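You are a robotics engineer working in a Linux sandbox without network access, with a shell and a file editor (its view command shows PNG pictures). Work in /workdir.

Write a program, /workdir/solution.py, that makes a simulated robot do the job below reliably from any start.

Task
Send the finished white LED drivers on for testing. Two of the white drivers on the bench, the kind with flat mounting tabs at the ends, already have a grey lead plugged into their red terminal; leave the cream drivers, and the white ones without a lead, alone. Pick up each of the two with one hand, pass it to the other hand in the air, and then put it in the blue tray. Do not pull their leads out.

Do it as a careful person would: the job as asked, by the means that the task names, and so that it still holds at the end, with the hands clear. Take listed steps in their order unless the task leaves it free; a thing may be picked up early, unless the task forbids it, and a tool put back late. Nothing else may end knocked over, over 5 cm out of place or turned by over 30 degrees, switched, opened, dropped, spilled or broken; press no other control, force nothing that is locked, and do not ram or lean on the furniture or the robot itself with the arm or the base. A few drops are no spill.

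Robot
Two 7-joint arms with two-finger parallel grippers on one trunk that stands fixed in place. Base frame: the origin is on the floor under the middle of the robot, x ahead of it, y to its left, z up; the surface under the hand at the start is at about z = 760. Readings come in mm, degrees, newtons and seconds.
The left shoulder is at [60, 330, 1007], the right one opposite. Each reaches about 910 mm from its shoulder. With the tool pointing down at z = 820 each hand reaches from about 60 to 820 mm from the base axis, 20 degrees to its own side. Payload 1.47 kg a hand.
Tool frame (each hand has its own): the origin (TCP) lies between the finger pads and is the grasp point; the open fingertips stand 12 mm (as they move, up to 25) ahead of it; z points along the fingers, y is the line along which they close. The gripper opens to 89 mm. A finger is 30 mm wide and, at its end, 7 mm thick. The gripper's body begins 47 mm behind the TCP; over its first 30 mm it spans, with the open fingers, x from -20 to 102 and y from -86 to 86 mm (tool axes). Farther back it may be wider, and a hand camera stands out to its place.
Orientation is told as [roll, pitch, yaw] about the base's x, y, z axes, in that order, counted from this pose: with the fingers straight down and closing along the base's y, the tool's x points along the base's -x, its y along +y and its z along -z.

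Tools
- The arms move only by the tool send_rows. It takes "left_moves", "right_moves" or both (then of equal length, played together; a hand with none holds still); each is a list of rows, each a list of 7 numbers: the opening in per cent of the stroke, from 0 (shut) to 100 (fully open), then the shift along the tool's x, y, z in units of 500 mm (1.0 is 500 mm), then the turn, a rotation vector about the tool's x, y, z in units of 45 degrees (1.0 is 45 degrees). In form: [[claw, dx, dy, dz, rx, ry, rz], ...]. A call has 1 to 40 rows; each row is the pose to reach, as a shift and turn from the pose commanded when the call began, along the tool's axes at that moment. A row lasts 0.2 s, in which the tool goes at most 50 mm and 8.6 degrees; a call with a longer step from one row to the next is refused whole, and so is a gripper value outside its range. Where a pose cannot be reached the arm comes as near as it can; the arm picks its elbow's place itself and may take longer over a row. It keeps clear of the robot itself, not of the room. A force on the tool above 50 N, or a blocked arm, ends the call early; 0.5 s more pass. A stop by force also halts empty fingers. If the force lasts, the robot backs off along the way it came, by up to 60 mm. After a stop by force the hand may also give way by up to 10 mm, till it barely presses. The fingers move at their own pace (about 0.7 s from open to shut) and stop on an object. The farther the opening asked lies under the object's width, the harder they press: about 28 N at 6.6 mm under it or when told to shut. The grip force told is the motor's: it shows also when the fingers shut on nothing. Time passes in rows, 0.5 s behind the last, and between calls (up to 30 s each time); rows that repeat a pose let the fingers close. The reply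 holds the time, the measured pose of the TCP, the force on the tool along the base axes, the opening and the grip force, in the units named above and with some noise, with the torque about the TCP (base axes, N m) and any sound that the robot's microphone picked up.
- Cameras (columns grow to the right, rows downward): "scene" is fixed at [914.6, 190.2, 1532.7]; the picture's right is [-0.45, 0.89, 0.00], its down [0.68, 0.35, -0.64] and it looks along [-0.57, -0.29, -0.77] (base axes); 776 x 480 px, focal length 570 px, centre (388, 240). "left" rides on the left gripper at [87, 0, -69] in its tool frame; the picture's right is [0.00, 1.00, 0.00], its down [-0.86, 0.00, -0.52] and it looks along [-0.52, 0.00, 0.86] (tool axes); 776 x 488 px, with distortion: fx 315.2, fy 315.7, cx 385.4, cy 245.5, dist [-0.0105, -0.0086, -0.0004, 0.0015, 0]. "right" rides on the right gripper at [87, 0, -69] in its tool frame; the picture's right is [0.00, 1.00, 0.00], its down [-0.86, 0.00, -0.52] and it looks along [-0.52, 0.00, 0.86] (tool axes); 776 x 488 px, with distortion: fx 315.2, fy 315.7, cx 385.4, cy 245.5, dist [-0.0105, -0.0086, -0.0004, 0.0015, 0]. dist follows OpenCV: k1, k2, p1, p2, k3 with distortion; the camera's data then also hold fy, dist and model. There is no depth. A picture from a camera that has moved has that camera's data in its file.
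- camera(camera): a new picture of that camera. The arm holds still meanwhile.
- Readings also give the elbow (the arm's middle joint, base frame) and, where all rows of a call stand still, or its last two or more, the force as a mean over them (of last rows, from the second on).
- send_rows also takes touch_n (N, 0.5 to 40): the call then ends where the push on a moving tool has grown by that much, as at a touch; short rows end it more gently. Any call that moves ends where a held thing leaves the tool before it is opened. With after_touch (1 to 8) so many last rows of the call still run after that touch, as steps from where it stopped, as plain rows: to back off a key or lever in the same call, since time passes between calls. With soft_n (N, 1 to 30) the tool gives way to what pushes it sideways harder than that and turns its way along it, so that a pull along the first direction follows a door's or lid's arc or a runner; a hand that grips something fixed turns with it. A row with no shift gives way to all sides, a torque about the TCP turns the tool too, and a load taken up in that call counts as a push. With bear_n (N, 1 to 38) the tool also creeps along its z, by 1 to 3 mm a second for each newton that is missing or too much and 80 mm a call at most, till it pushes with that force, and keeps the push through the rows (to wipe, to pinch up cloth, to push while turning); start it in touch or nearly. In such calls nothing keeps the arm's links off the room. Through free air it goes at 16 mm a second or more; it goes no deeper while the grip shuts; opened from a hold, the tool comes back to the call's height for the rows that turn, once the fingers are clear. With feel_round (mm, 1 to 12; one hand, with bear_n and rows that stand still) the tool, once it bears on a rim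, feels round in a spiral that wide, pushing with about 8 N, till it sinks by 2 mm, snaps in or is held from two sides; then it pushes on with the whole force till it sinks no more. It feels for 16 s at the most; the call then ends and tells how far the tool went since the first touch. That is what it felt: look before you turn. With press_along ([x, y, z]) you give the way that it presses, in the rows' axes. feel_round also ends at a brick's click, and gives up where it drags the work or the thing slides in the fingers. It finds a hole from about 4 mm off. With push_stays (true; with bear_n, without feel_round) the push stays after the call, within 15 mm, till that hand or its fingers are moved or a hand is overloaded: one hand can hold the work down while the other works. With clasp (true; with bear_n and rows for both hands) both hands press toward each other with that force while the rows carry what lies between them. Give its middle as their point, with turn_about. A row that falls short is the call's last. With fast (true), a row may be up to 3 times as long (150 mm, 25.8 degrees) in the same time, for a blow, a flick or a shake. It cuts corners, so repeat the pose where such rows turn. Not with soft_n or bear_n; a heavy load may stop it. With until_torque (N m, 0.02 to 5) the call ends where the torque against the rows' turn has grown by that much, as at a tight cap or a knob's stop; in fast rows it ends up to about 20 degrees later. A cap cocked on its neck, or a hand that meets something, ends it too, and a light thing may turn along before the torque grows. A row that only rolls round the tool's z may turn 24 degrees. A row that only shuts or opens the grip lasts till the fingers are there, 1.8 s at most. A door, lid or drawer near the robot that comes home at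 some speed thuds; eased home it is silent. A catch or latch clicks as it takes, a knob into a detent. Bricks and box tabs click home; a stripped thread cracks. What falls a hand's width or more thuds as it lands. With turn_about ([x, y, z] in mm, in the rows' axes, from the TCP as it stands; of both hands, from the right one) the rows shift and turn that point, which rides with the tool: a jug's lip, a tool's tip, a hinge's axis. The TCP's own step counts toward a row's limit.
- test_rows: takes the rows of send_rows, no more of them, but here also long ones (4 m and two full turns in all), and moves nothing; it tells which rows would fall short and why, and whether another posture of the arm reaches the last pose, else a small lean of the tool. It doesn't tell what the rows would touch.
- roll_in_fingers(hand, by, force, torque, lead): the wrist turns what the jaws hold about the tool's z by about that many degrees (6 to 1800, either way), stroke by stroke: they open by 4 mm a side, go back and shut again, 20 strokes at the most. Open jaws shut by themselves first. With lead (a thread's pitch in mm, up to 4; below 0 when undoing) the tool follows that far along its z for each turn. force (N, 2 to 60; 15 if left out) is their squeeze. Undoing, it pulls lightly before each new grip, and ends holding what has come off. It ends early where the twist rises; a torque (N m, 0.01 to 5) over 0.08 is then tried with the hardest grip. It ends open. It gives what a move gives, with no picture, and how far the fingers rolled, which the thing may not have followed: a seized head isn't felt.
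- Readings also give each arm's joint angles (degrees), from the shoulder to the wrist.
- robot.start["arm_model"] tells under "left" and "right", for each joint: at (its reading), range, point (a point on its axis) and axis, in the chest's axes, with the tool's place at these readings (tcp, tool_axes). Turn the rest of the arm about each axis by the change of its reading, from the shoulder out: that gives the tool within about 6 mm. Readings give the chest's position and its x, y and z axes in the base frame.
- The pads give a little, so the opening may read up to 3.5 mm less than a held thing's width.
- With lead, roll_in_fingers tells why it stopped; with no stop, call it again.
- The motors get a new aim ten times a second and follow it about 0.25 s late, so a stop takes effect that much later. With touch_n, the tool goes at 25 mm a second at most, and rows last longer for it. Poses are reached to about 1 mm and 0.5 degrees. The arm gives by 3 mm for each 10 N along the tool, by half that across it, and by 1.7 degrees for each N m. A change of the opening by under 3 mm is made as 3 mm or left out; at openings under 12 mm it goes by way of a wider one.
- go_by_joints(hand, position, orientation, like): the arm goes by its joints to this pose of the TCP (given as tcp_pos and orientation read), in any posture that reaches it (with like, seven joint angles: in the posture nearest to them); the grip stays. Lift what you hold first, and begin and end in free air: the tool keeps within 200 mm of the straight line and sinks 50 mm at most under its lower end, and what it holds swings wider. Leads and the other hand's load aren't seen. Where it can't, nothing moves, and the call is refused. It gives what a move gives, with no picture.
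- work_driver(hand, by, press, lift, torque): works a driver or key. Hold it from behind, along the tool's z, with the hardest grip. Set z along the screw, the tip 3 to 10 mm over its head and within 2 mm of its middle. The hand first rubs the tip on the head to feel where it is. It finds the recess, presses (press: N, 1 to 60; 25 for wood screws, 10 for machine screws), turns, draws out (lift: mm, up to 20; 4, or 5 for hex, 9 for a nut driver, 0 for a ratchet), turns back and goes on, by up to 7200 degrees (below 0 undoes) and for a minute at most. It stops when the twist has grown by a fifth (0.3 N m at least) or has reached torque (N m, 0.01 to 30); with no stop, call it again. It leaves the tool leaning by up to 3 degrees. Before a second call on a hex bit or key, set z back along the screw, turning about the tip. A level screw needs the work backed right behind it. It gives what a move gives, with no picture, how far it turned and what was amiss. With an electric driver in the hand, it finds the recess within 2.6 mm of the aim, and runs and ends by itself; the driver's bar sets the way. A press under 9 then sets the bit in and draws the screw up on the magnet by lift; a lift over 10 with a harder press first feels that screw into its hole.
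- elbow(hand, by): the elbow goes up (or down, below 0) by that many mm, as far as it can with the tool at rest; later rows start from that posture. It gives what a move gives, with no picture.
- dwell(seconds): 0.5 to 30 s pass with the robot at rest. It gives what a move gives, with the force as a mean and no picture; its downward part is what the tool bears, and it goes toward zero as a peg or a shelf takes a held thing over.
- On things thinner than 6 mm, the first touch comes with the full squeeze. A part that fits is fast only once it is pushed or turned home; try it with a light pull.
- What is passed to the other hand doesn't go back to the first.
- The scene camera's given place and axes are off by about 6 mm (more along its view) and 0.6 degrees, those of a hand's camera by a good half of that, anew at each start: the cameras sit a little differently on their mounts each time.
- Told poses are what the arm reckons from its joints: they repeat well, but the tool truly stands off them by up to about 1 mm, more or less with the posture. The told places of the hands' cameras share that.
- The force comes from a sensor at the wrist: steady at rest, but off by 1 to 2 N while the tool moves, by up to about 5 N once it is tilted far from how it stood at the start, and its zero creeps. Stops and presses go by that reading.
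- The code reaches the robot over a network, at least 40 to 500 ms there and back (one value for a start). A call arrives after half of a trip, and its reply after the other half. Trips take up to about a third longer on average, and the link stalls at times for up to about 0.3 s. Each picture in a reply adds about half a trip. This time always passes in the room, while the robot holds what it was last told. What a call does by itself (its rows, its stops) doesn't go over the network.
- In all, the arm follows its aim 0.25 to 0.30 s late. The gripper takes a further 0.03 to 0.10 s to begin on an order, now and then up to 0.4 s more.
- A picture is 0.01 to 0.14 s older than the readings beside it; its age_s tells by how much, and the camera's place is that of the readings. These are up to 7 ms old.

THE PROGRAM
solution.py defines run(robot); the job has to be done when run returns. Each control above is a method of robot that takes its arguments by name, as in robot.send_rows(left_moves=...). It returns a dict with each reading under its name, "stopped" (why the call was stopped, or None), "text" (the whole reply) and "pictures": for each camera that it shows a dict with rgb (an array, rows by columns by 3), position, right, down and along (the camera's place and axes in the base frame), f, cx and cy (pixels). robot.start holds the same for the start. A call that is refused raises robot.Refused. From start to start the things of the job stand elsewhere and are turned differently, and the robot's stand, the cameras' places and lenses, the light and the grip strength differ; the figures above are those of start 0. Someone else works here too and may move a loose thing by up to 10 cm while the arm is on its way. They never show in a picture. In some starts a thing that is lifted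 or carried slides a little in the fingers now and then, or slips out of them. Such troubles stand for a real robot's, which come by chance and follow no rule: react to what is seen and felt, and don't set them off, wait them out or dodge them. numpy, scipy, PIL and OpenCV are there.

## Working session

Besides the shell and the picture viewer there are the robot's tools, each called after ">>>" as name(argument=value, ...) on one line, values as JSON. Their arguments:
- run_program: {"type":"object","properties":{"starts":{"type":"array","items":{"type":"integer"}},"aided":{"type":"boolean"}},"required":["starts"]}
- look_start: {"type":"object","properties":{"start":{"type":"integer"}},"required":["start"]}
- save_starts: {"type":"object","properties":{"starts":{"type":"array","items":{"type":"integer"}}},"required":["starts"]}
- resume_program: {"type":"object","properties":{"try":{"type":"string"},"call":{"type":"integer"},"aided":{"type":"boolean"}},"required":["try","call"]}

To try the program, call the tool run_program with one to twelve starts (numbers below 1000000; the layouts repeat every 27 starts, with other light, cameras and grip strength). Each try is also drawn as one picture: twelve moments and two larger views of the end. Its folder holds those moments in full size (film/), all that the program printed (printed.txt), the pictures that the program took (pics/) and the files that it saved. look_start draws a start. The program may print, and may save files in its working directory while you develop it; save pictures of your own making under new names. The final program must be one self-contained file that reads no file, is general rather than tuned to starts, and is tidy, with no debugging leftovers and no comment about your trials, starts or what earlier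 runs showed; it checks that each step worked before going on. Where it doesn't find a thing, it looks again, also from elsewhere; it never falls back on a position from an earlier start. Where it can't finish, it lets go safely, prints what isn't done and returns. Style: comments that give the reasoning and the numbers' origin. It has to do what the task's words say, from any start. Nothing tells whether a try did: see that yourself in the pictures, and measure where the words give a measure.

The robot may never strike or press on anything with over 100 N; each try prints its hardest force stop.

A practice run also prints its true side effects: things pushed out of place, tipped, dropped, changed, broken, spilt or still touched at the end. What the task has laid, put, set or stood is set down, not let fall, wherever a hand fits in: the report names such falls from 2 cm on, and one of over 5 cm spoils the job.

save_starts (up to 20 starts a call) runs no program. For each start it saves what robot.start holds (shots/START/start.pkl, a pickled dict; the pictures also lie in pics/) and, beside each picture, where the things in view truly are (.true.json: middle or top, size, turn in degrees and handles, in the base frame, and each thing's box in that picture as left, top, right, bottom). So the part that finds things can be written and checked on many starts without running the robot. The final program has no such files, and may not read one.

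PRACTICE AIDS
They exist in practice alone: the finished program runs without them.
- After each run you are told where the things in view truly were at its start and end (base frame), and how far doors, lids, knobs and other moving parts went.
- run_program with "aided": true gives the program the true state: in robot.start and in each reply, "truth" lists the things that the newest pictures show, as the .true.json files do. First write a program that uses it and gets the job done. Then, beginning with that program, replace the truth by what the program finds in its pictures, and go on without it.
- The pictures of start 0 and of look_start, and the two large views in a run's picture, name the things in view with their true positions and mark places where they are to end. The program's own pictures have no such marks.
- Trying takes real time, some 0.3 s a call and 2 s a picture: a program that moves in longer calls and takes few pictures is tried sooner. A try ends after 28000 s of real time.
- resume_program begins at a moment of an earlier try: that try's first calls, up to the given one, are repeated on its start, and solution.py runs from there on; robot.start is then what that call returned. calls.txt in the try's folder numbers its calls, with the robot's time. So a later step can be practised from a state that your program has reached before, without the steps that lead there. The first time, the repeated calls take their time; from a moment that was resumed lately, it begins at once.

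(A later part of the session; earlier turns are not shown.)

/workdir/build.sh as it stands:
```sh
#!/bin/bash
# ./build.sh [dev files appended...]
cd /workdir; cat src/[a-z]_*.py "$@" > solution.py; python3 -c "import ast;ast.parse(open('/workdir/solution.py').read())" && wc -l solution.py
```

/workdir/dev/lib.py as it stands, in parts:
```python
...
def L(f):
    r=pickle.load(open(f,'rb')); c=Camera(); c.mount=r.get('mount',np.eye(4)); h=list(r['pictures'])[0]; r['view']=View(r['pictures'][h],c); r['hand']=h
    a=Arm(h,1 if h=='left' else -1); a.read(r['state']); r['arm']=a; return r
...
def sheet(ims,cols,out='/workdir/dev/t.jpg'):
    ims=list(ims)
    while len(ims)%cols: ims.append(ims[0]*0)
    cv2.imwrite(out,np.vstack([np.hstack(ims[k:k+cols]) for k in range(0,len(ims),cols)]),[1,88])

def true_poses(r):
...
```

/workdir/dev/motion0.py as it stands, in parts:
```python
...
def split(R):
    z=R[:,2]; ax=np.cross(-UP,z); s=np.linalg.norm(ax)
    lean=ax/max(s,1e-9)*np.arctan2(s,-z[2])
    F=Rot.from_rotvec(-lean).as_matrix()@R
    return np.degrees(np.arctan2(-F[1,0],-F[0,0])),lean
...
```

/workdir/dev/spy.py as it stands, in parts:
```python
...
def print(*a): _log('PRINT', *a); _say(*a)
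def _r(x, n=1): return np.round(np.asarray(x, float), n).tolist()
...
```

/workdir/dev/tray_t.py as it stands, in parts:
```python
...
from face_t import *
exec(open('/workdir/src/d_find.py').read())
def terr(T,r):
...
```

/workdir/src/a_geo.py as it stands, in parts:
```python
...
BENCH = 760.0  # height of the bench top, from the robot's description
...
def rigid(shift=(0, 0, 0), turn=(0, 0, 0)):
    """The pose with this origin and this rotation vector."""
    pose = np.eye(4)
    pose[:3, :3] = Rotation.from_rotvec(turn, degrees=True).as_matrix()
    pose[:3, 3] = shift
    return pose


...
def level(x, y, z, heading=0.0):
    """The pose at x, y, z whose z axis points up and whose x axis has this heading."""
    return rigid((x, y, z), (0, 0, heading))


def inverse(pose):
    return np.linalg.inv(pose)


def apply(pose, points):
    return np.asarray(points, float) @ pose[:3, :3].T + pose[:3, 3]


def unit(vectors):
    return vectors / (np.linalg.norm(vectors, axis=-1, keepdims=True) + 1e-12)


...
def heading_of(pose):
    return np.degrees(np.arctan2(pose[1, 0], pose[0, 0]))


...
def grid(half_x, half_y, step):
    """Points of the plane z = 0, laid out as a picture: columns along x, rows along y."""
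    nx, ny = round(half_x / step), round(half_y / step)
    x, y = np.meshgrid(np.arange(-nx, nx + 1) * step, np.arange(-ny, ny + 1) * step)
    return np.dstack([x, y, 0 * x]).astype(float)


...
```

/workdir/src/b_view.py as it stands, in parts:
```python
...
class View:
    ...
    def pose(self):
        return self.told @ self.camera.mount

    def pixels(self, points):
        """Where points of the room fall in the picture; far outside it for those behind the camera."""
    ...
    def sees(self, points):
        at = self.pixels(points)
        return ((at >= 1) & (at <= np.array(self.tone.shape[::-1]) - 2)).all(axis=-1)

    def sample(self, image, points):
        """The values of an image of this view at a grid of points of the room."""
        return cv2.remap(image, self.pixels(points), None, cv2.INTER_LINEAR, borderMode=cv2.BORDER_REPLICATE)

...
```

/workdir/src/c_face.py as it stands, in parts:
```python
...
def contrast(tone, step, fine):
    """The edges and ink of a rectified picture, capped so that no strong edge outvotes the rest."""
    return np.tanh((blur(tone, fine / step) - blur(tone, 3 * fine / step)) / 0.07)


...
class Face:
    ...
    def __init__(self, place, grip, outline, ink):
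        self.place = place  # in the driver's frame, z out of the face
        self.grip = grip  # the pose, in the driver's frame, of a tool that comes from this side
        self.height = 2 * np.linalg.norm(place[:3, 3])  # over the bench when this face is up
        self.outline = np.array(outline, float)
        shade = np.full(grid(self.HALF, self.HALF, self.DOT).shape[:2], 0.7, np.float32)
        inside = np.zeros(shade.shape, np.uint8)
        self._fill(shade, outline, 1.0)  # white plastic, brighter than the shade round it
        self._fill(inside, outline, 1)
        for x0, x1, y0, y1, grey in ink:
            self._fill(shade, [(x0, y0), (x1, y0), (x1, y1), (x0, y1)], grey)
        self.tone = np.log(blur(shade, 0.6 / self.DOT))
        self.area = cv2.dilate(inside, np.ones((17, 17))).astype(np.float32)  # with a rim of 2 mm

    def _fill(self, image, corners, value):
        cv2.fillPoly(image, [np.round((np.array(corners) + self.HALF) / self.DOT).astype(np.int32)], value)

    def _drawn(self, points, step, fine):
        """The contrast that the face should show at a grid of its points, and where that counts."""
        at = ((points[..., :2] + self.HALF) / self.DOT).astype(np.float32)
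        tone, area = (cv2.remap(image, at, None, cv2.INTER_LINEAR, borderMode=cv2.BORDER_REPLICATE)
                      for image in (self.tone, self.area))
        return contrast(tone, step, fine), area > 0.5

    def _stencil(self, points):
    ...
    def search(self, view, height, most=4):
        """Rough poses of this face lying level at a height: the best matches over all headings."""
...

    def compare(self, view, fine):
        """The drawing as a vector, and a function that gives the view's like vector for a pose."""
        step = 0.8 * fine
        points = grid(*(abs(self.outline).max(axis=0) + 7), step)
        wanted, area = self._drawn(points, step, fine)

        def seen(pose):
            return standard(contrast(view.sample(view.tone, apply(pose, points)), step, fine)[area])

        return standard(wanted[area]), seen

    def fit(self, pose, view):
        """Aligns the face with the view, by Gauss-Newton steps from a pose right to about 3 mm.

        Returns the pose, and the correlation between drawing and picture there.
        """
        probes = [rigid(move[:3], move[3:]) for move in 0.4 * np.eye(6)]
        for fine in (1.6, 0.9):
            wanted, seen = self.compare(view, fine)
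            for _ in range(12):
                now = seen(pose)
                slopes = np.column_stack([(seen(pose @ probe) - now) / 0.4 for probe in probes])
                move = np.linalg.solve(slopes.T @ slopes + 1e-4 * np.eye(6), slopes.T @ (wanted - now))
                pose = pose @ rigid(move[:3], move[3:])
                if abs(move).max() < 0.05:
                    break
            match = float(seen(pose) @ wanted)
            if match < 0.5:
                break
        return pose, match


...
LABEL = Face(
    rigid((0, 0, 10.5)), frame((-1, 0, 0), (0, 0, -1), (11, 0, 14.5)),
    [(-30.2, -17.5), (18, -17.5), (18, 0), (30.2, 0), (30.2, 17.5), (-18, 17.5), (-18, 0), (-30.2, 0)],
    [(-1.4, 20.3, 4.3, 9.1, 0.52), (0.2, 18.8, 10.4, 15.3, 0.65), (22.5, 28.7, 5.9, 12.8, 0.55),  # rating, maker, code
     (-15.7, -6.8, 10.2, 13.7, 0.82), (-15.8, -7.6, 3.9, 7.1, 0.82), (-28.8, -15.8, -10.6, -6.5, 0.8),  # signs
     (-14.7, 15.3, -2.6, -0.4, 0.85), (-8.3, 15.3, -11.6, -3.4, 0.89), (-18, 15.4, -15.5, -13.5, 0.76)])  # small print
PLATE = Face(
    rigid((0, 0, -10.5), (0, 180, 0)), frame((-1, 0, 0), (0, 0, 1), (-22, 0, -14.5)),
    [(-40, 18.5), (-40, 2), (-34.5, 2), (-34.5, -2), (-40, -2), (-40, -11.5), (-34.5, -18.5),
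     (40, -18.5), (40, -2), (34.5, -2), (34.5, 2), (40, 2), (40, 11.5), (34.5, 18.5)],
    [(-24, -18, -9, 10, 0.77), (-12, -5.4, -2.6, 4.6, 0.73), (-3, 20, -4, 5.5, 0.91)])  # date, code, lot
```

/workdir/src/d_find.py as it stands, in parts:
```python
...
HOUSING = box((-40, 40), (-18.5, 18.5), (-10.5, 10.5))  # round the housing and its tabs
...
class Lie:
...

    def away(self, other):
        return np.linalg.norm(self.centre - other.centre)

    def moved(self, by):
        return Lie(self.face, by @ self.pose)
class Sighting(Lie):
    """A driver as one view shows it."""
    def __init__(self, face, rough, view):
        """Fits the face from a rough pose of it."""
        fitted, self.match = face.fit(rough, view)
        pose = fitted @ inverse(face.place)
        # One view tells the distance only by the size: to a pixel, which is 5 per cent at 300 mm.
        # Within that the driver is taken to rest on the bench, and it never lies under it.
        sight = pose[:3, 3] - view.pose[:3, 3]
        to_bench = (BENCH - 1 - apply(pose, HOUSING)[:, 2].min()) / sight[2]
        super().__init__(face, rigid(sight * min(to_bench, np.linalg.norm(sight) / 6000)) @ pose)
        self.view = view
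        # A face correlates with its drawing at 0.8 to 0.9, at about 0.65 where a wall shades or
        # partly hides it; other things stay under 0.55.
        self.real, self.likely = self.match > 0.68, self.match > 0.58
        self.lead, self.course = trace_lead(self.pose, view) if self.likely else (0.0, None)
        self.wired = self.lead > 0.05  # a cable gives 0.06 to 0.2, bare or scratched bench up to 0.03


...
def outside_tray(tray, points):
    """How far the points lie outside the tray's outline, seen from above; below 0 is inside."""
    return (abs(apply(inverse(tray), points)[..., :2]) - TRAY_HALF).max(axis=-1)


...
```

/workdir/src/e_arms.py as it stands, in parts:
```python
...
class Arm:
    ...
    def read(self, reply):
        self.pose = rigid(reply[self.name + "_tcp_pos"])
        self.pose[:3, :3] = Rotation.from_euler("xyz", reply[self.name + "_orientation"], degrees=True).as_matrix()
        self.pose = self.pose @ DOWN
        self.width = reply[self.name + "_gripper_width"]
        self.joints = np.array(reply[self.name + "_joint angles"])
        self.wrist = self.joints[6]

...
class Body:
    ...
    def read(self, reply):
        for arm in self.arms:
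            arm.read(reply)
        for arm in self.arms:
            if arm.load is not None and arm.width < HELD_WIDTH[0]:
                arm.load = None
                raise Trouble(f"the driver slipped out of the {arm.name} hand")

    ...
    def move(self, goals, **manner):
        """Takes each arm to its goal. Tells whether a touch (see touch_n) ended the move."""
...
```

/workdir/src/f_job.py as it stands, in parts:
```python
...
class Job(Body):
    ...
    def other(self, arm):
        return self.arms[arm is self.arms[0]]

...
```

```bash
cd /workdir && cat src/a_geo.py src/b_view.py src/e_arms.py
```

```text
"""Sends the two wired white LED drivers on for testing: pick up, pass in the air, lay in the blue tray.

The hands' cameras do all the looking: the fixed one shows only part of the bench, and too coarsely
for a grip. A driver is known by the outline and print of its faces, and a wired one by the cable
that leaves its red terminal. The hand on the drivers' side picks each one up by the lead's end;
the other takes it from the opposite face and lowers it into the tray till it bears. Every step is
checked by sight, grip width or touch, and what has slipped or been moved is sought again.
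"""
import contextlib
import itertools

import cv2
import numpy as np
from scipy.optimize import least_squares, minimize
from scipy.spatial.transform import Rotation

BENCH = 760.0  # height of the bench top, from the robot's description

# ------------------------------------------------------------------ geometry
# Poses are 4 x 4 matrices in the base frame; lengths are mm and angles degrees.


def rigid(shift=(0, 0, 0), turn=(0, 0, 0)):
    """The pose with this origin and this rotation vector."""
    pose = np.eye(4)
    pose[:3, :3] = Rotation.from_rotvec(turn, degrees=True).as_matrix()
    pose[:3, 3] = shift
    return pose


def frame(x, z, origin=(0, 0, 0)):
    """The pose with these x and z axes and this origin."""
    pose = np.eye(4)
    pose[:3] = np.column_stack([x, np.cross(z, x), z, origin])
    return pose


def level(x, y, z, heading=0.0):
    """The pose at x, y, z whose z axis points up and whose x axis has this heading."""
    return rigid((x, y, z), (0, 0, heading))


def inverse(pose):
    return np.linalg.inv(pose)


def apply(pose, points):
    return np.asarray(points, float) @ pose[:3, :3].T + pose[:3, 3]


def unit(vectors):
    return vectors / (np.linalg.norm(vectors, axis=-1, keepdims=True) + 1e-12)


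def turn_of(pose):
    return Rotation.from_matrix(pose[:3, :3]).as_rotvec(degrees=True)


def heading_of(pose):
    return np.degrees(np.arctan2(pose[1, 0], pose[0, 0]))


def apart(a, b):
    """The distance and the angle between two poses."""
    step = inverse(a) @ b
    return np.linalg.norm(step[:3, 3]), np.linalg.norm(turn_of(step))


def box(xs, ys, zs):
    """The corners of a box."""
    return np.array(list(itertools.product(xs, ys, zs)), float)


def grid(half_x, half_y, step):
    """Points of the plane z = 0, laid out as a picture: columns along x, rows along y."""
    nx, ny = round(half_x / step), round(half_y / step)
    x, y = np.meshgrid(np.arange(-nx, nx + 1) * step, np.arange(-ny, ny + 1) * step)
    return np.dstack([x, y, 0 * x]).astype(float)


def refine(cost, first, steps):
    """The minimum of a cost near a first guess, to 0.2 mm or degrees, begun with steps of this size."""
    simplex = np.vstack([first, first + np.diag(steps)])
    return minimize(cost, first, method="Nelder-Mead",
                    options={"initial_simplex": simplex, "xatol": 0.2, "fatol": np.inf}).x


def blur(image, sigma):
    return cv2.GaussianBlur(image, (0, 0), sigma)


# ------------------------------------------------------------------ cameras


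class View:
    """A picture from a hand's camera, with the geometry that maps the room into it."""

    def __init__(self, picture, camera):
        self.camera = camera
        self.rgb = np.asarray(picture["rgb"], np.float32)
        # On a log scale a contrast does not depend on the light; the 10 tames grain in the dark.
        self.tone = np.log(blur(self.rgb.mean(axis=2), 0.6) + 10)
        self.told = np.eye(4)
        self.told[:3] = np.column_stack([picture[k] for k in ("right", "down", "along", "position")])
        self.focal = np.array([picture["f"], picture.get("fy", picture["f"])], float)
        self.centre = np.array([picture["cx"], picture["cy"]], float)
        self.lens = picture.get("dist", [0] * 5)

    @property
    def pose(self):
        return self.told @ self.camera.mount

    def pixels(self, points):
        """Where points of the room fall in the picture; far outside it for those behind the camera."""
        seen = apply(inverse(self.pose), points)
        ideal = seen[..., :2] / np.maximum(seen[..., 2:], 1e-3)
        # The lens polynomial folds back beyond the picture's corners, which lie at r2 = 2.2.
        beyond = np.maximum(np.linalg.norm(ideal, axis=-1, keepdims=True) / 1.7, 1)
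        x, y = np.moveaxis(ideal / beyond, -1, 0)
        r2 = x * x + y * y
        k1, k2, p1, p2, k3 = self.lens
        radial = 1 + r2 * (k1 + r2 * (k2 + r2 * k3))
        bent = np.stack([x * radial + 2 * p1 * x * y + p2 * (r2 + 2 * x * x),
                         y * radial + 2 * p2 * x * y + p1 * (r2 + 2 * y * y)], axis=-1)
        return (bent * np.minimum(beyond, 20) * self.focal + self.centre).astype(np.float32)

    def sees(self, points):
        at = self.pixels(points)
        return ((at >= 1) & (at <= np.array(self.tone.shape[::-1]) - 2)).all(axis=-1)

    def sample(self, image, points):
        """The values of an image of this view at a grid of points of the room."""
        return cv2.remap(image, self.pixels(points), None, cv2.INTER_LINEAR, borderMode=cv2.BORDER_REPLICATE)

    def ground(self, height, step):
        """A grid on the level plane at this height, over the part that this view shows well."""
        eye, along = self.pose[:3, 3], self.pose[:3, 2]
        rise = eye[2] - height
        middle = eye + 0.35 * rise * along  # the fingers hide most of what lies farther out
        return apply(level(middle[0], middle[1], height), grid(1.2 * rise, 1.2 * rise, step))


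class Camera:
    """A hand's camera, which works out how it sits on its mount.

    Its told place is off by up to 8 mm at the bench, twice the room that the open jaws have
    beside a driver. Marks seen from several poses of the hand show that error: the lines of
    sight to one mark meet only once the mount is right.
    """

    SPREAD = np.array([3.0, 3.0, 3.0, 0.3, 0.3, 0.3])  # of the mount, from the robot's description

    def __init__(self):
        self.mount = np.eye(4)
        self.calibrated = False
        self.pairs = []  # told poses of two views, and the lines of sight to the marks in both

    def calibrate(self, views):
        """Refines the mount from views taken with the tool upright, if they share enough marks."""
        marks = [self._marks(view) for view in views]
        for (a, spots_a, looks_a), (b, spots_b, looks_b) in itertools.combinations(marks, 2):
            # A mark 20 mm over the bench moves by up to 35 mm from one top view to another.
            near = np.linalg.norm(spots_a[:, None] - spots_b[None], axis=2) < 35
            if not near.any():
                continue
            best = cv2.BFMatcher().knnMatch(looks_a, looks_b, 2, near.astype(np.uint8))
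            sure = [m[0] for m in best if len(m) == 2 and m[0].distance < min(250, 0.65 * m[1].distance)]
            if sure:
                self.pairs.append((a.told, apply(inverse(a.pose), spots_a[[m.queryIdx for m in sure]]),
                                   b.told, apply(inverse(b.pose), spots_b[[m.trainIdx for m in sure]])))
        if sum(len(pair[1]) for pair in self.pairs) < 40:
            return

        # Upright views cannot tell how high the camera sits, so that is left out of the fit.
        up = views[-1].told[2, :3]

        def mount(error):
            return rigid(error[:3] - up * (up @ error[:3]), error[3:])

        def misfit(error):  # marks are found to about half a pixel
            return np.concatenate([self._cross(mount(error))[0] / 0.5, error / self.SPREAD])

        error = np.zeros(6)
        for scale in (8.0, 1.5):  # lenient at first, then hard on false matches
            error = least_squares(misfit, error, bounds=(-5 * self.SPREAD, 5 * self.SPREAD),
                                  loss="cauchy", f_scale=scale, x_scale=self.SPREAD).x

        # The bench tells the height: its stains and scratches are the lowest fifth or so of all marks.
        miss, heights = self._cross(mount(error))
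        heights = heights[(abs(miss) < 1) & (abs(heights - BENCH - 10) < 25)]
        if len(heights) >= 25:
            self.mount = rigid(up * (BENCH - np.percentile(heights, 12))) @ mount(error)
            self.calibrated = True

    @staticmethod
    def _marks(view):
        """SIFT marks of the top view: there a mark looks the same from every side."""
        ground = view.ground(BENCH + 5, 1.0)
        top = view.sample(view.tone, ground)
        top = np.clip(128 + 250 * (top - blur(top, 12)), 0, 255).astype(np.uint8)
        sift = cv2.SIFT_create(2500, contrastThreshold=0.02)
        found = sift.detect(top, cv2.erode(view.sees(ground).astype(np.uint8), np.ones((11, 11))))
        found = {mark.pt: mark for mark in found if mark.size < 12}
        for mark in found.values():
            mark.angle = 0
        found, looks = sift.compute(top, list(found.values()))
        return view, ground[0, 0] + np.reshape([(*mark.pt, 0) for mark in found], (-1, 3)), looks

    def _cross(self, mount):
        """By how many pixels the paired lines of sight miss each other, and at what height."""
        miss, heights = [], []
        for told_a, rays_a, told_b, rays_b in self.pairs:
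            a, b = told_a @ mount, told_b @ mount
            u, v, base = unit(rays_a @ a[:3, :3].T), unit(rays_b @ b[:3, :3].T), b[:3, 3] - a[:3, 3]
            across = np.cross(u, v)
            miss.append(315 * (unit(np.cross(base, u)) * v).sum(axis=1))  # focal length 315 px
            reach = (np.cross(base, v) * across).sum(axis=1) / ((across ** 2).sum(axis=1) + 1e-12)
            heights.append(a[2, 3] + reach * u[:, 2])
        return np.concatenate(miss), np.concatenate(heights)


# ------------------------------------------------------------------ the arms

DOWN = np.diag([-1.0, 1.0, -1.0, 1.0])  # the tool at orientation [0, 0, 0]
CARRY = BENCH + 190  # TCP height for travel: what hangs from the hand clears the stacks, 125 mm tall
REACH = 665.0  # from under the shoulder: at that height the upright tool gets to 690 mm, less a grip's offset
STRETCH = 115.0  # this much farther it gets to the bench with the tool leaning outward by 20 degrees

# Openings in per cent of the 89 mm stroke.
SHUT_ON = 35  # 31 mm: 5 mm under a driver's width presses with about 18 N
NARROW = 15  # 13 mm: both fingertips fit on a driver's top
BESIDE = 50  # 44.5 mm: 4 mm to spare on each side, yet narrow enough to get between loose leads
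WIDE = 62  # 55 mm, for the pass in the air, where nothing is in the way
HELD_WIDTH = (33.5, 39.0)  # a driver reads 35.5 to 37 mm; more means that something else is caught too


class Trouble(Exception):
    """A step has not worked."""


class DeadEnd(Trouble):
    """A step has not worked, and it has used up its own ways of trying again."""


def upright(x, y, z, yaw):
    """The tool pointing straight down."""
    return level(x, y, z, yaw) @ DOWN


def back(pose, distance):
    """The tool's pose drawn back along its fingers."""
    return pose @ rigid((0, 0, -distance))


def raised(pose, height):
    """The pose moved straight up or down to this height."""
    return rigid((0, 0, height - pose[2, 3])) @ pose


def yaw_and_lean(pose):
    """Splits a tool's orientation into a yaw while it points down, and then a lean from there."""
    axis = np.cross((0, 0, -1), pose[:3, 2])
    lean = unit(axis) * np.degrees(np.arctan2(np.linalg.norm(axis), -pose[2, 2]))
    return heading_of(rigid(turn=-lean) @ pose @ DOWN), lean


class Arm:
    """One arm: its readings, its camera and what it holds."""

    def __init__(self, name, side):
        self.name, self.side = name, side
        self.camera = Camera()
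        self.opening = 100
        self.load = None  # the pose of a held driver in the tool's frame
        self.face = None  # the face of it that is turned to this hand

    def read(self, reply):
        self.pose = rigid(reply[self.name + "_tcp_pos"])
        self.pose[:3, :3] = Rotation.from_euler("xyz", reply[self.name + "_orientation"], degrees=True).as_matrix()
        self.pose = self.pose @ DOWN
        self.width = reply[self.name + "_gripper_width"]
        self.joints = np.array(reply[self.name + "_joint angles"])
        self.wrist = self.joints[6]

    @property
    def gripping(self):
        return HELD_WIDTH[0] < self.width < HELD_WIDTH[1]

    def from_shoulder(self, point):
        """The way from the shoulder to a point, seen from above: ahead, and inward."""
        return np.array([point[0] - 60, 330 - self.side * point[1]])

    def beyond(self, point):
        """How far a point lies beyond the reach of the upright tool; below 0 is within."""
        return np.linalg.norm(self.from_shoulder(point)) - REACH

    def reaches(self, point):
        return self.beyond(point) < STRETCH

    def leaned(self, goal):
        """The goal, leaned outward about the middle of a held driver as far as it takes to get there.

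        From the arm's model: the wrist lies 247 mm behind the TCP and 76 mm nearer the shoulder, and
        the straight arm holds it 649 mm from there, of which 14 are kept in hand.
        """
        shoulder, pivot = np.array([60, self.side * 330, 1007]), rigid(apply(goal, (0, 0, 14)))
        axis = unit(np.cross(goal[:3, 3] - shoulder, (0, 0, 1)))
        for angle in range(31):
            pose = pivot @ rigid(turn=angle * axis) @ inverse(pivot) @ goal
            wrist = pose[:3, 3] - 247 * pose[:3, 2] - 76 * unit(np.cross(axis, pose[:3, 2]))
            if np.linalg.norm(wrist - shoulder) < 635:
                break
        return pose

    def toward(self, point):
        """The x and y nearest to the point that the hand reaches."""
        way = self.from_shoulder(point)
        ahead, inward = way * min(1, REACH / np.linalg.norm(way))
        return 60 + ahead, self.side * (330 - inward)

    def twist(self, point, yaw):
        """About the angle of the last joint for this yaw at this point; it turns to 175 either way."""
        ahead, inward = self.from_shoulder(point)
        return self.side * yaw + np.degrees(np.arctan2(inward, ahead)) - 181

    def yaw_for(self, point, twist):
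        return self.side * (twist - self.twist(point, 0))

    def arrived(self, goal):
        gap, angle = apart(self.pose, goal)
        return gap < 3 and angle < 2.5  # poses are reached to about 1 mm and 0.5 degrees

    def path(self, goal):
        """A straight way to the goal that turns the wrist within its range.

        Returns the pose as a function of the share done, and the way's length and turn.
        """
        begin, end = self.pose[:3, 3], goal[:3, 3]
        (yaw0, lean0), (yaw1, lean1) = yaw_and_lean(self.pose), yaw_and_lean(goal)
        if min(begin[2], end[2]) < CARRY - 10:  # among the things on the bench, never the long way round
            yaw1 += 360 * round((yaw0 - yaw1) / 360)
        else:
            wrist = self.wrist + self.twist(end, yaw1) - self.twist(begin, yaw0)
            yaw1 -= self.side * 360 * round(wrist / 360)

        def pose_at(share):
            return (rigid(begin + share * (end - begin), lean0 + share * (lean1 - lean0))
                    @ upright(0, 0, 0, yaw0 + share * (yaw1 - yaw0)))

        return pose_at, np.linalg.norm(end - begin), np.hypot(yaw1 - yaw0, np.linalg.norm(lean1 - lean0))


class Body:
    """Moves the two arms, and notices when a move fails or a held driver is gone."""

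    def __init__(self, robot):
        self.robot = robot
        self.arms = Arm("left", 1), Arm("right", -1)
        self.read(robot.start)

    def read(self, reply):
        for arm in self.arms:
            arm.read(reply)
        for arm in self.arms:
            if arm.load is not None and arm.width < HELD_WIDTH[0]:
                arm.load = None
                raise Trouble(f"the driver slipped out of the {arm.name} hand")

    def look(self, arm):
        return View(self.robot.camera(camera=arm.name)["pictures"][arm.name], arm.camera)

    def order(self, control, **arguments):
        """Works one of the robot's controls. Tells why the move was stopped, if so."""
        try:
            reply = control(**arguments)
        except self.robot.Refused as refusal:
            raise Trouble(f"a move was refused ({refusal})") from refusal
        self.read(reply)
        return reply["stopped"]

    def grip(self, arm, opening):
        arm.opening = opening
        self.order(self.robot.send_rows, **{arm.name + "_moves": [[opening, 0, 0, 0, 0, 0, 0]] * 3})

    def unwind(self, arm):
        """Brings the arm back to its middle posture, with the tool upright in free air.

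        Joints 1 and 3 lie nearly in line and creep against each other as the arm moves. Near their
        stops they can no longer swing the elbow, which has to bridge the gap in the wrist's range.
        """
        if abs(arm.joints[[0, 2]]).max() > 50:
            self.order(self.robot.go_by_joints, hand=arm.name, position=arm.pose[:3, 3].tolist(),
                       orientation=[0, 0, yaw_and_lean(arm.pose)[0]], like=[0, 0, 0, *arm.joints[3:].tolist()])

    def move(self, goals, **manner):
        """Takes each arm to its goal. Tells whether a touch (see touch_n) ended the move."""
        goals = {arm: arm.leaned(goal) for arm, goal in goals.items()}
        for _ in range(2):  # a second go after a stop for no lasting reason, or to make up a shortfall
            stopped = self.follow(goals, **manner)
            if stopped and "as much as was asked" in stopped:
                return True
            short = [arm for arm, goal in goals.items() if not arm.arrived(goal)]
            if not short:
                return False
            if stopped and "left the tool" not in stopped:
                break
        raise Trouble(f"the {short[0].name} arm did not get where it should ({stopped or 'out of reach'})")

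    def follow(self, goals, pace=35.0, **manner):
        """Sends the rows to the goals, each of at most this many mm. Tells why they were stopped, if so."""
        paths = {arm: arm.path(goal) for arm, goal in goals.items()}
        # A row may turn by 8.6 degrees, and a call's rotation vectors must stay under half a turn.
        count = int(np.ceil(max(max(length / pace, turn / 7.5, 1) for _, length, turn in paths.values())))
        shares = np.append(np.arange(1, count + 1) / count, 1.0)
        for part in np.array_split(shares, -(-len(shares) // 22)):
            rows = {}
            for arm, (pose_at, _, _) in paths.items():
                steps = [inverse(pose_at(part[0] - 1 / count)) @ pose_at(share) for share in part]
                rows[arm.name + "_moves"] = [[arm.opening, *(s[:3, 3] / 500).tolist(), *(turn_of(s) / 45).tolist()]
                                             for s in steps]
            stopped = self.order(self.robot.send_rows, **rows, **manner)
            if stopped:
                return stopped
        return None
```

```bash
cd /workdir && python3 - <<'E'
import re
p='src/d_find.py'
s=open(p).read()
s=s.replace('''    def away(self, other):
        return np.linalg.norm(self.centre - other.centre)
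''','''    def away(self, other):
        """The distance from another, seen from above: a view tells the height least well."""
        return np.linalg.norm((self.centre - other.centre)[:2])
''')
open(p,'w').write(s)
E
cat dev/traytest.py; cat dev/lib.py | head -60
```

```text
exec(open('/workdir/dev/lib.py').read())
from multiprocessing import Pool
import os
cv2.setNumThreads(1)
def variants(v):
    rgb=v.rgb; m=rgb.mean(2); ex=np.maximum(rgb[...,2]-rgb[...,1]-0.1*m,0)
    return dict(mean=m, max=rgb.max(2), b1=m+1.0*ex, b15=m+1.5*ex, b2=m+2.0*ex, b25=m+2.5*ex)
def one(f):
    try: r=L(f)
    except Exception: return []
    if not r.get('truth') or r.get('tray') is None: return []
    out=[]; v=r['view']
    for c,R in true_poses(r):
        if R is None or outside_tray(r['tray'],c)>-10 or c[2]>778 or abs(R[2,2])<0.97: continue
        P=np.eye(4); P[:3,:3]=R; P[:3,3]=c; face=LABEL if R[2,2]>0 else PLATE
        px=v.pixels(apply(P,HOUSING))
        if not v.sees(apply(P,HOUSING)).all() or px[:,1].max()>275: continue
        if unit(v.pose[:3,3]-c)[2]<0.8: continue
        P=level(*c,heading_of(P@face.place))@inverse(face.place) if face is LABEL else level(*c,heading_of(P@face.place))@rigid(turn=(0,180,0))
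        rng=np.random.default_rng(0); G=rigid(rng.normal(0,1.5,3))@P@rigid(turn=rng.normal(0,1.5,3))
        res={}
        for k,im in variants(v).items():
            v.tone=np.log(blur(im.astype(np.float32),0.6)+10)
            s=Sighting(face,G@face.place,v); res[k]=(s.match,np.linalg.norm(s.centre-c),s.tilt)
        out.append((face is LABEL,f,res))
    return out
if __name__=='__main__':
    fs=sorted(glob.glob('/workdir/runs/02[2-9]_*/*_r.pkl')+glob.glob('/workdir/runs/03*/*_r.pkl'))
    with Pool(os.cpu_count()) as p: rs=sum(p.map(one,fs,8),[])
    for lab in (True,False):
        sel=[r for r in rs if r[0]==lab]; print('LABEL' if lab else 'PLATE',len(sel))
        for k in sel[0][2]:
            a=np.array([r[2][k] for r in sel]); print(f'  {k:5s} match p5/25/50 {np.percentile(a[:,0],[5,25,50]).round(2)}  <.68: {(a[:,0]<.68).sum()}  err>8: {(a[:,1]>8).sum()} tilt>10: {(a[:,2]>10).sum()}')
import sys,pickle,glob,time
for f in sorted(glob.glob('/workdir/src/[a-z]_*.py')): exec(open(f).read())
np.set_printoptions(suppress=True,linewidth=200)
def L(f):
    r=pickle.load(open(f,'rb')); c=Camera(); c.mount=r.get('mount',np.eye(4)); h=list(r['pictures'])[0]; r['view']=View(r['pictures'][h],c); r['hand']=h
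    a=Arm(h,1 if h=='left' else -1); a.read(r['state']); r['arm']=a; return r
def truth(r): return [t for t in r['truth'] if t['name']=='wired flanged led driver']
def bgr(v): return v.rgb[:,:,::-1].astype(np.uint8).copy()
def sheet(ims,cols,out='/workdir/dev/t.jpg'):
    ims=list(ims)
    while len(ims)%cols: ims.append(ims[0]*0)
    cv2.imwrite(out,np.vstack([np.hstack(ims[k:k+cols]) for k in range(0,len(ims),cols)]),[1,88])

def true_poses(r):
    out=[]
    for t in truth(r):
        c=np.array(t['centre'],float); P={}
        for n in ('terminal release button','output lead'):
            q=[np.array(u['centre'],float) for u in r['truth'] if u['name']==n and np.linalg.norm(np.array(u['centre'])-c)<45]
            if q: P[n]=min(q,key=lambda p:np.linalg.norm(p-c))-c
        R=None
        if len(P)==2:
            R=Rotation.align_vectors([P['terminal release button'],P['output lead']],[(27.3,-9,5),(30.3,-24.5,2)])[0].as_matrix()
        out.append((c,R))
    return out
```

```bash
cd /workdir && cat > dev/traytest2.py <<'E'
exec(open('/workdir/dev/lib.py').read())
from multiprocessing import Pool
import os,copy
cv2.setNumThreads(1)
def variant(k):
    f=copy.copy(LABEL)
    inside=np.zeros(f.area.shape,np.uint8); f._fill(inside,f.outline,1)
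    if k=='base': return f
    if k.startswith('er'):
        n=int(k[2:]); f.area=cv2.erode(inside,np.ones((n,n))).astype(np.float32)
    return f
V={k:variant(k) for k in ('base','er1','er9','er17')}
def one(f):
    try: r=L(f)
    except Exception: return []
    if not r.get('truth') or r.get('tray') is None: return []
    out=[]; v=r['view']
    for c,R in true_poses(r):
        if R is None or outside_tray(r['tray'],c)>-10 or c[2]>778 or R[2,2]<0.97: continue
        P=np.eye(4); P[:3,:3]=R; P[:3,3]=c; face=LABEL
        px=v.pixels(apply(P,HOUSING))
        if not v.sees(apply(P,HOUSING)).all() or px[:,1].max()>275: continue
        if unit(v.pose[:3,3]-c)[2]<0.8: continue
        P=level(*c,heading_of(P@face.place))@inverse(face.place)
        rng=np.random.default_rng(0); G=rigid(rng.normal(0,1.5,3))@P@rigid(turn=rng.normal(0,1.5,3))
        res={}
        for k,fa in V.items():
            s=Sighting(fa,G@face.place,v); res[k]=(s.match,np.linalg.norm(s.centre-c),s.tilt)
        top=v.sample(v.rgb,apply(P@face.place,grid(55,35,0.4)))
        out.append((f,res,top[::-1,:,::-1].astype(np.uint8).copy(),np.linalg.norm(v.pose[:3,3]-c)))
    return out
if __name__=='__main__':
    fs=sorted(glob.glob('/workdir/runs/02[2-9]_*/*_r.pkl')+glob.glob('/workdir/runs/03*/*_r.pkl'))
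    with Pool(os.cpu_count()) as p: rs=sum(p.map(one,fs,8),[])
    for k in V:
        a=np.array([r[1][k] for r in rs]); print(f'  {k:5s} match p5/25/50 {np.percentile(a[:,0],[5,25,50]).round(2)}  <.68: {(a[:,0]<.68).sum()} <.58: {(a[:,0]<.58).sum()}  err>8: {(a[:,1]>8).sum()} tilt>10: {(a[:,2]>10).sum()}')
    rs.sort(key=lambda r:r[1]['base'][0])
    ims=[]
    for f,res,top,d in rs[::2][:20]:
        cv2.putText(top,f"{res['base'][0]:.2f} {res['er9'][0]:.2f} d{d:.0f} {f.split('/')[-2][:12]}",(2,12),0,0.4,(0,255,255),1); ims.append(top)
    sheet(ims,4)
E
time python3 dev/traytest2.py
```

```text
  base  match p5/25/50 [0.43 0.6  0.67]  <.68: 23 <.58: 9  err>8: 18 tilt>10: 31
  er1   match p5/25/50 [0.42 0.7  0.81]  <.68: 10 <.58: 6  err>8: 14 tilt>10: 26
  er9   match p5/25/50 [0.44 0.63 0.8 ]  <.68: 13 <.58: 8  err>8: 13 tilt>10: 26
  er17  match p5/25/50 [0.4  0.69 0.78]  <.68: 11 <.58: 6  err>8: 14 tilt>10: 26
real	0m22.650s
user	0m35.382s
sys	0m3.241s
```

View /workdir/dev/t.jpg

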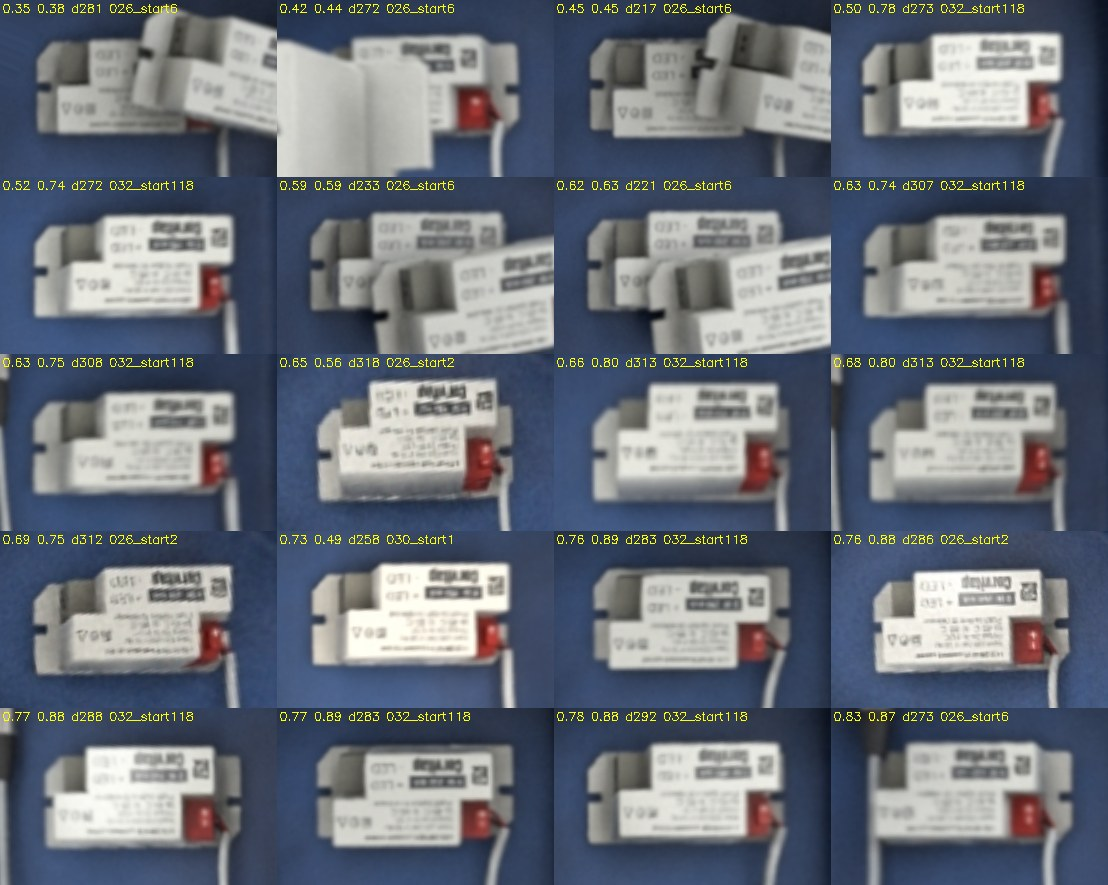

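```bash
cd /workdir && rm -rf dev/src_v4 && cp -r src dev/src_v4 && python3 - <<'E'
p='src/c_face.py'
s=open(p).read()
s=s.replace('''        self.area = cv2.dilate(inside, np.ones((17, 17))).astype(np.float32)  # with a rim of 2 mm
''','''        self.zones = np.float32(inside + cv2.dilate(inside, np.ones((17, 17))))  # 2 on the face, 1 on a rim of 2 mm
''')
s=s.replace('''    def _drawn(self, points, step, fine):
''','''    def _drawn(self, points, step, fine, rim=True):
''')
s=s.replace('''        tone, area = (cv2.remap(image, at, None, cv2.INTER_LINEAR, borderMode=cv2.BORDER_REPLICATE)
                      for image in (self.tone, self.area))
        return contrast(tone, step, fine), area > 0.5
''','''        tone, zones = (cv2.remap(image, at, None, cv2.INTER_LINEAR, borderMode=cv2.BORDER_REPLICATE)
                       for image in (self.tone, self.zones))
        return contrast(tone, step, fine), zones > (0.5 if rim else 1.5)
''')
s=s.replace('''    def compare(self, view, fine):
''','''    def compare(self, view, fine, rim=True):
''')
s=s.replace('''        wanted, area = self._drawn(points, step, fine)

        def seen''','''        wanted, area = self._drawn(points, step, fine, rim)

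        def seen''')
s=s.replace('''        probes = [rigid(move[:3], move[3:]) for move in 0.4 * np.eye(6)]
        for fine in (1.6, 0.9):
            wanted, seen = self.compare(view, fine)
''','''        # On a ground half as bright, like the tray's floor, the sides and tabs shine round the label
        # and spoil its outline, so there its print alone is compared.
        tones = view.sample(view.tone, apply(pose, grid(50, 40, 4.0)))
        rim = self is PLATE or np.percentile(tones, 90) - np.median(tones) < 0.65
        probes = [rigid(move[:3], move[3:]) for move in 0.4 * np.eye(6)]
        for fine in (1.6, 0.9):
            wanted, seen = self.compare(view, fine, rim)
''')
open(p,'w').write(s)
E
cat > dev/rimtest.py <<'E'
exec(open('/workdir/dev/lib.py').read())
from multiprocessing import Pool
import os
cv2.setNumThreads(1)
def one(f):
    try: r=L(f)
    except Exception: return []
    if not r.get('truth'): return []
    v=r['view']; out=[]
    if r['arm'].pose[2,2]>-0.8: return []
    T=[t for t in r['truth'] if 'driver' in t['name']]
    for rough in LABEL.search(v,BENCH+21):
        tones=v.sample(v.tone,apply(rough,grid(50,40,4.0))); d=np.percentile(tones,90)-np.median(tones)
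        if d<0.65: out.append((f,d,None,None,None,None,None)); continue
        s=Sighting(LABEL,rough,v)
        t=min(T,key=lambda t:np.linalg.norm((np.array(t['centre'])-s.centre)[:2]),default=None)
        out.append((f,d,s.match,s.lead,t and t['name'],t and float(np.linalg.norm((np.array(t['centre'])-s.centre)[:2])),s.centre))
    return out
if __name__=='__main__':
    fs=sorted(glob.glob('/workdir/runs/02[2-9]_*/*_[lr].pkl')+glob.glob('/workdir/runs/03*/*_[lr].pkl'))
    print(len(fs)); fs=fs[::2]
    with Pool(os.cpu_count()) as p: rs=sum(p.map(one,fs,8),[])
    pickle.dump(rs,open('/workdir/dev/rim.pkl','wb'))
    dark=[r for r in rs if r[2] is not None]; print(len(rs),len(dark))
    false=[r for r in dark if r[5] is None or r[5]>25]
    print('false',len(false),np.percentile([r[2] for r in false],[50,90,99,100]).round(2))
    for r in sorted(false,key=lambda r:-r[2])[:8]: print(r[0][-32:],round(r[1],2),round(r[2],2),round(r[3],3),r[4],r[5] and round(r[5]),r[6].round())
    for n in set(r[4] for r in dark):
        a=[r for r in dark if r[4]==n and r[5] is not None and r[5]<=25]
        if a: print(n,len(a),np.percentile([r[2] for r in a],[5,25,50,75,100]).round(2),'real&wired',sum(r[2]>.68 and r[3]>.05 for r in a))
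E
nproc; time timeout 560 python3 dev/rimtest.py
```

```text
2
1182
1756 188
false 133 [0.4  0.5  0.54 0.56]
workdir/runs/030_start4/83_l.pkl 0.76 0.56 0.0 wired flanged led driver 104 [396.  45. 822.]
workdir/runs/027_start3/19_l.pkl 0.77 0.54 0.0 flanged led driver 128 [716. 265. 777.]
workdir/runs/027_start7/47_r.pkl 0.65 0.53 0.0 wired flanged led driver 236 [387.  91. 784.]
orkdir/runs/030_start13/85_r.pkl 1.22 0.53 0.0 wired flanged led driver 187 [ 738. -524.  778.]
orkdir/runs/030_start13/43_l.pkl 0.69 0.53 0.0 terminal screwdriver 78 [ 636. -310.  840.]
workdir/runs/030_start1/34_r.pkl 0.7 0.52 0.0 wired flanged led driver 217 [395. -42. 803.]
orkdir/runs/027_start14/01_r.pkl 1.42 0.52 0.0 wired flanged led driver 536 [ 724. -412.  790.]
workdir/runs/030_start4/49_l.pkl 0.67 0.52 0.0 wired flanged led driver 208 [ 361. -128.  815.]
wired flanged led driver 55 [0.57 0.78 0.87 0.89 0.92] real&wired 44
real	3m1.435s
user	5m41.725s
sys	0m14.196s
```

```bash
cd /workdir && sed -i 's/partly hides it; other things stay under 0.55./partly hides it; other things reach 0.56 at most./' src/d_find.py && ./build.sh && awk 'length>120{print FILENAME": "FNR": "length}' solution.py; grep -n -i -E "trial|start [0-9]|run [0-9]|debug|pickle|open\(|truth" solution.py; python3 -m pyflakes solution.py 2>&1 | head; cp solution.py dev/final_v3.py; md5sum solution.py; diff dev/final_v2.py solution.py
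```

```text
1213 solution.py
python3.13: No module named pyflakes
35923ebfc802bc277cb214b78c5b2119  solution.py
257c257
<         self.area = cv2.dilate(inside, np.ones((17, 17))).astype(np.float32)  # with a rim of 2 mm
---
>         self.zones = np.float32(inside + cv2.dilate(inside, np.ones((17, 17))))  # 2 on the face, 1 on a rim of 2 mm
262c262
<     def _drawn(self, points, step, fine):
---
>     def _drawn(self, points, step, fine, rim=True):
265,267c265,267
<         tone, area = (cv2.remap(image, at, None, cv2.INTER_LINEAR, borderMode=cv2.BORDER_REPLICATE)
<                       for image in (self.tone, self.area))
<         return contrast(tone, step, fine), area > 0.5
---
>         tone, zones = (cv2.remap(image, at, None, cv2.INTER_LINEAR, borderMode=cv2.BORDER_REPLICATE)
>                        for image in (self.tone, self.zones))
>         return contrast(tone, step, fine), zones > (0.5 if rim else 1.5)
300c300
<     def compare(self, view, fine):
---
>     def compare(self, view, fine, rim=True):
304c304
<         wanted, area = self._drawn(points, step, fine)
---
>         wanted, area = self._drawn(points, step, fine, rim)
315a316,319
>         # On a ground half as bright, like the tray's floor, the sides and tabs shine round the label
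>         # and spoil its outline, so there its print alone is compared.
>         tones = view.sample(view.tone, apply(pose, grid(50, 40, 4.0)))
>         rim = self is PLATE or np.percentile(tones, 90) - np.median(tones) < 0.65
318c322
<             wanted, seen = self.compare(view, fine)
---
>             wanted, seen = self.compare(view, fine, rim)
380c384,385
<         return np.linalg.norm(self.centre - other.centre)
---
>         """The distance from another, seen from above: a view tells the height least well."""
>         return np.linalg.norm((self.centre - other.centre)[:2])
400c405
<         # partly hides it; other things stay under 0.55.
---
>         # partly hides it; other things reach 0.56 at most.
766a772
> FLAT = 7  # one view gives a tilt to about 4 degrees, so a driver that shows less than this lies flat
937c943
<         if lie.tilt < 7:  # one view gives tilt to 4 degrees and height to 3 mm: within that, it lies flat
---
>         if lie.tilt < FLAT:  # likewise on the bench or the tray's floor, if within the 3 mm that a view gives
1019a1026,1027
>                 if driver.lie.tilt >= FLAT:  # lifted straight up, a tab could catch on what it is propped against
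>                     self.move({arm: back(arm.pose, 80)})
```

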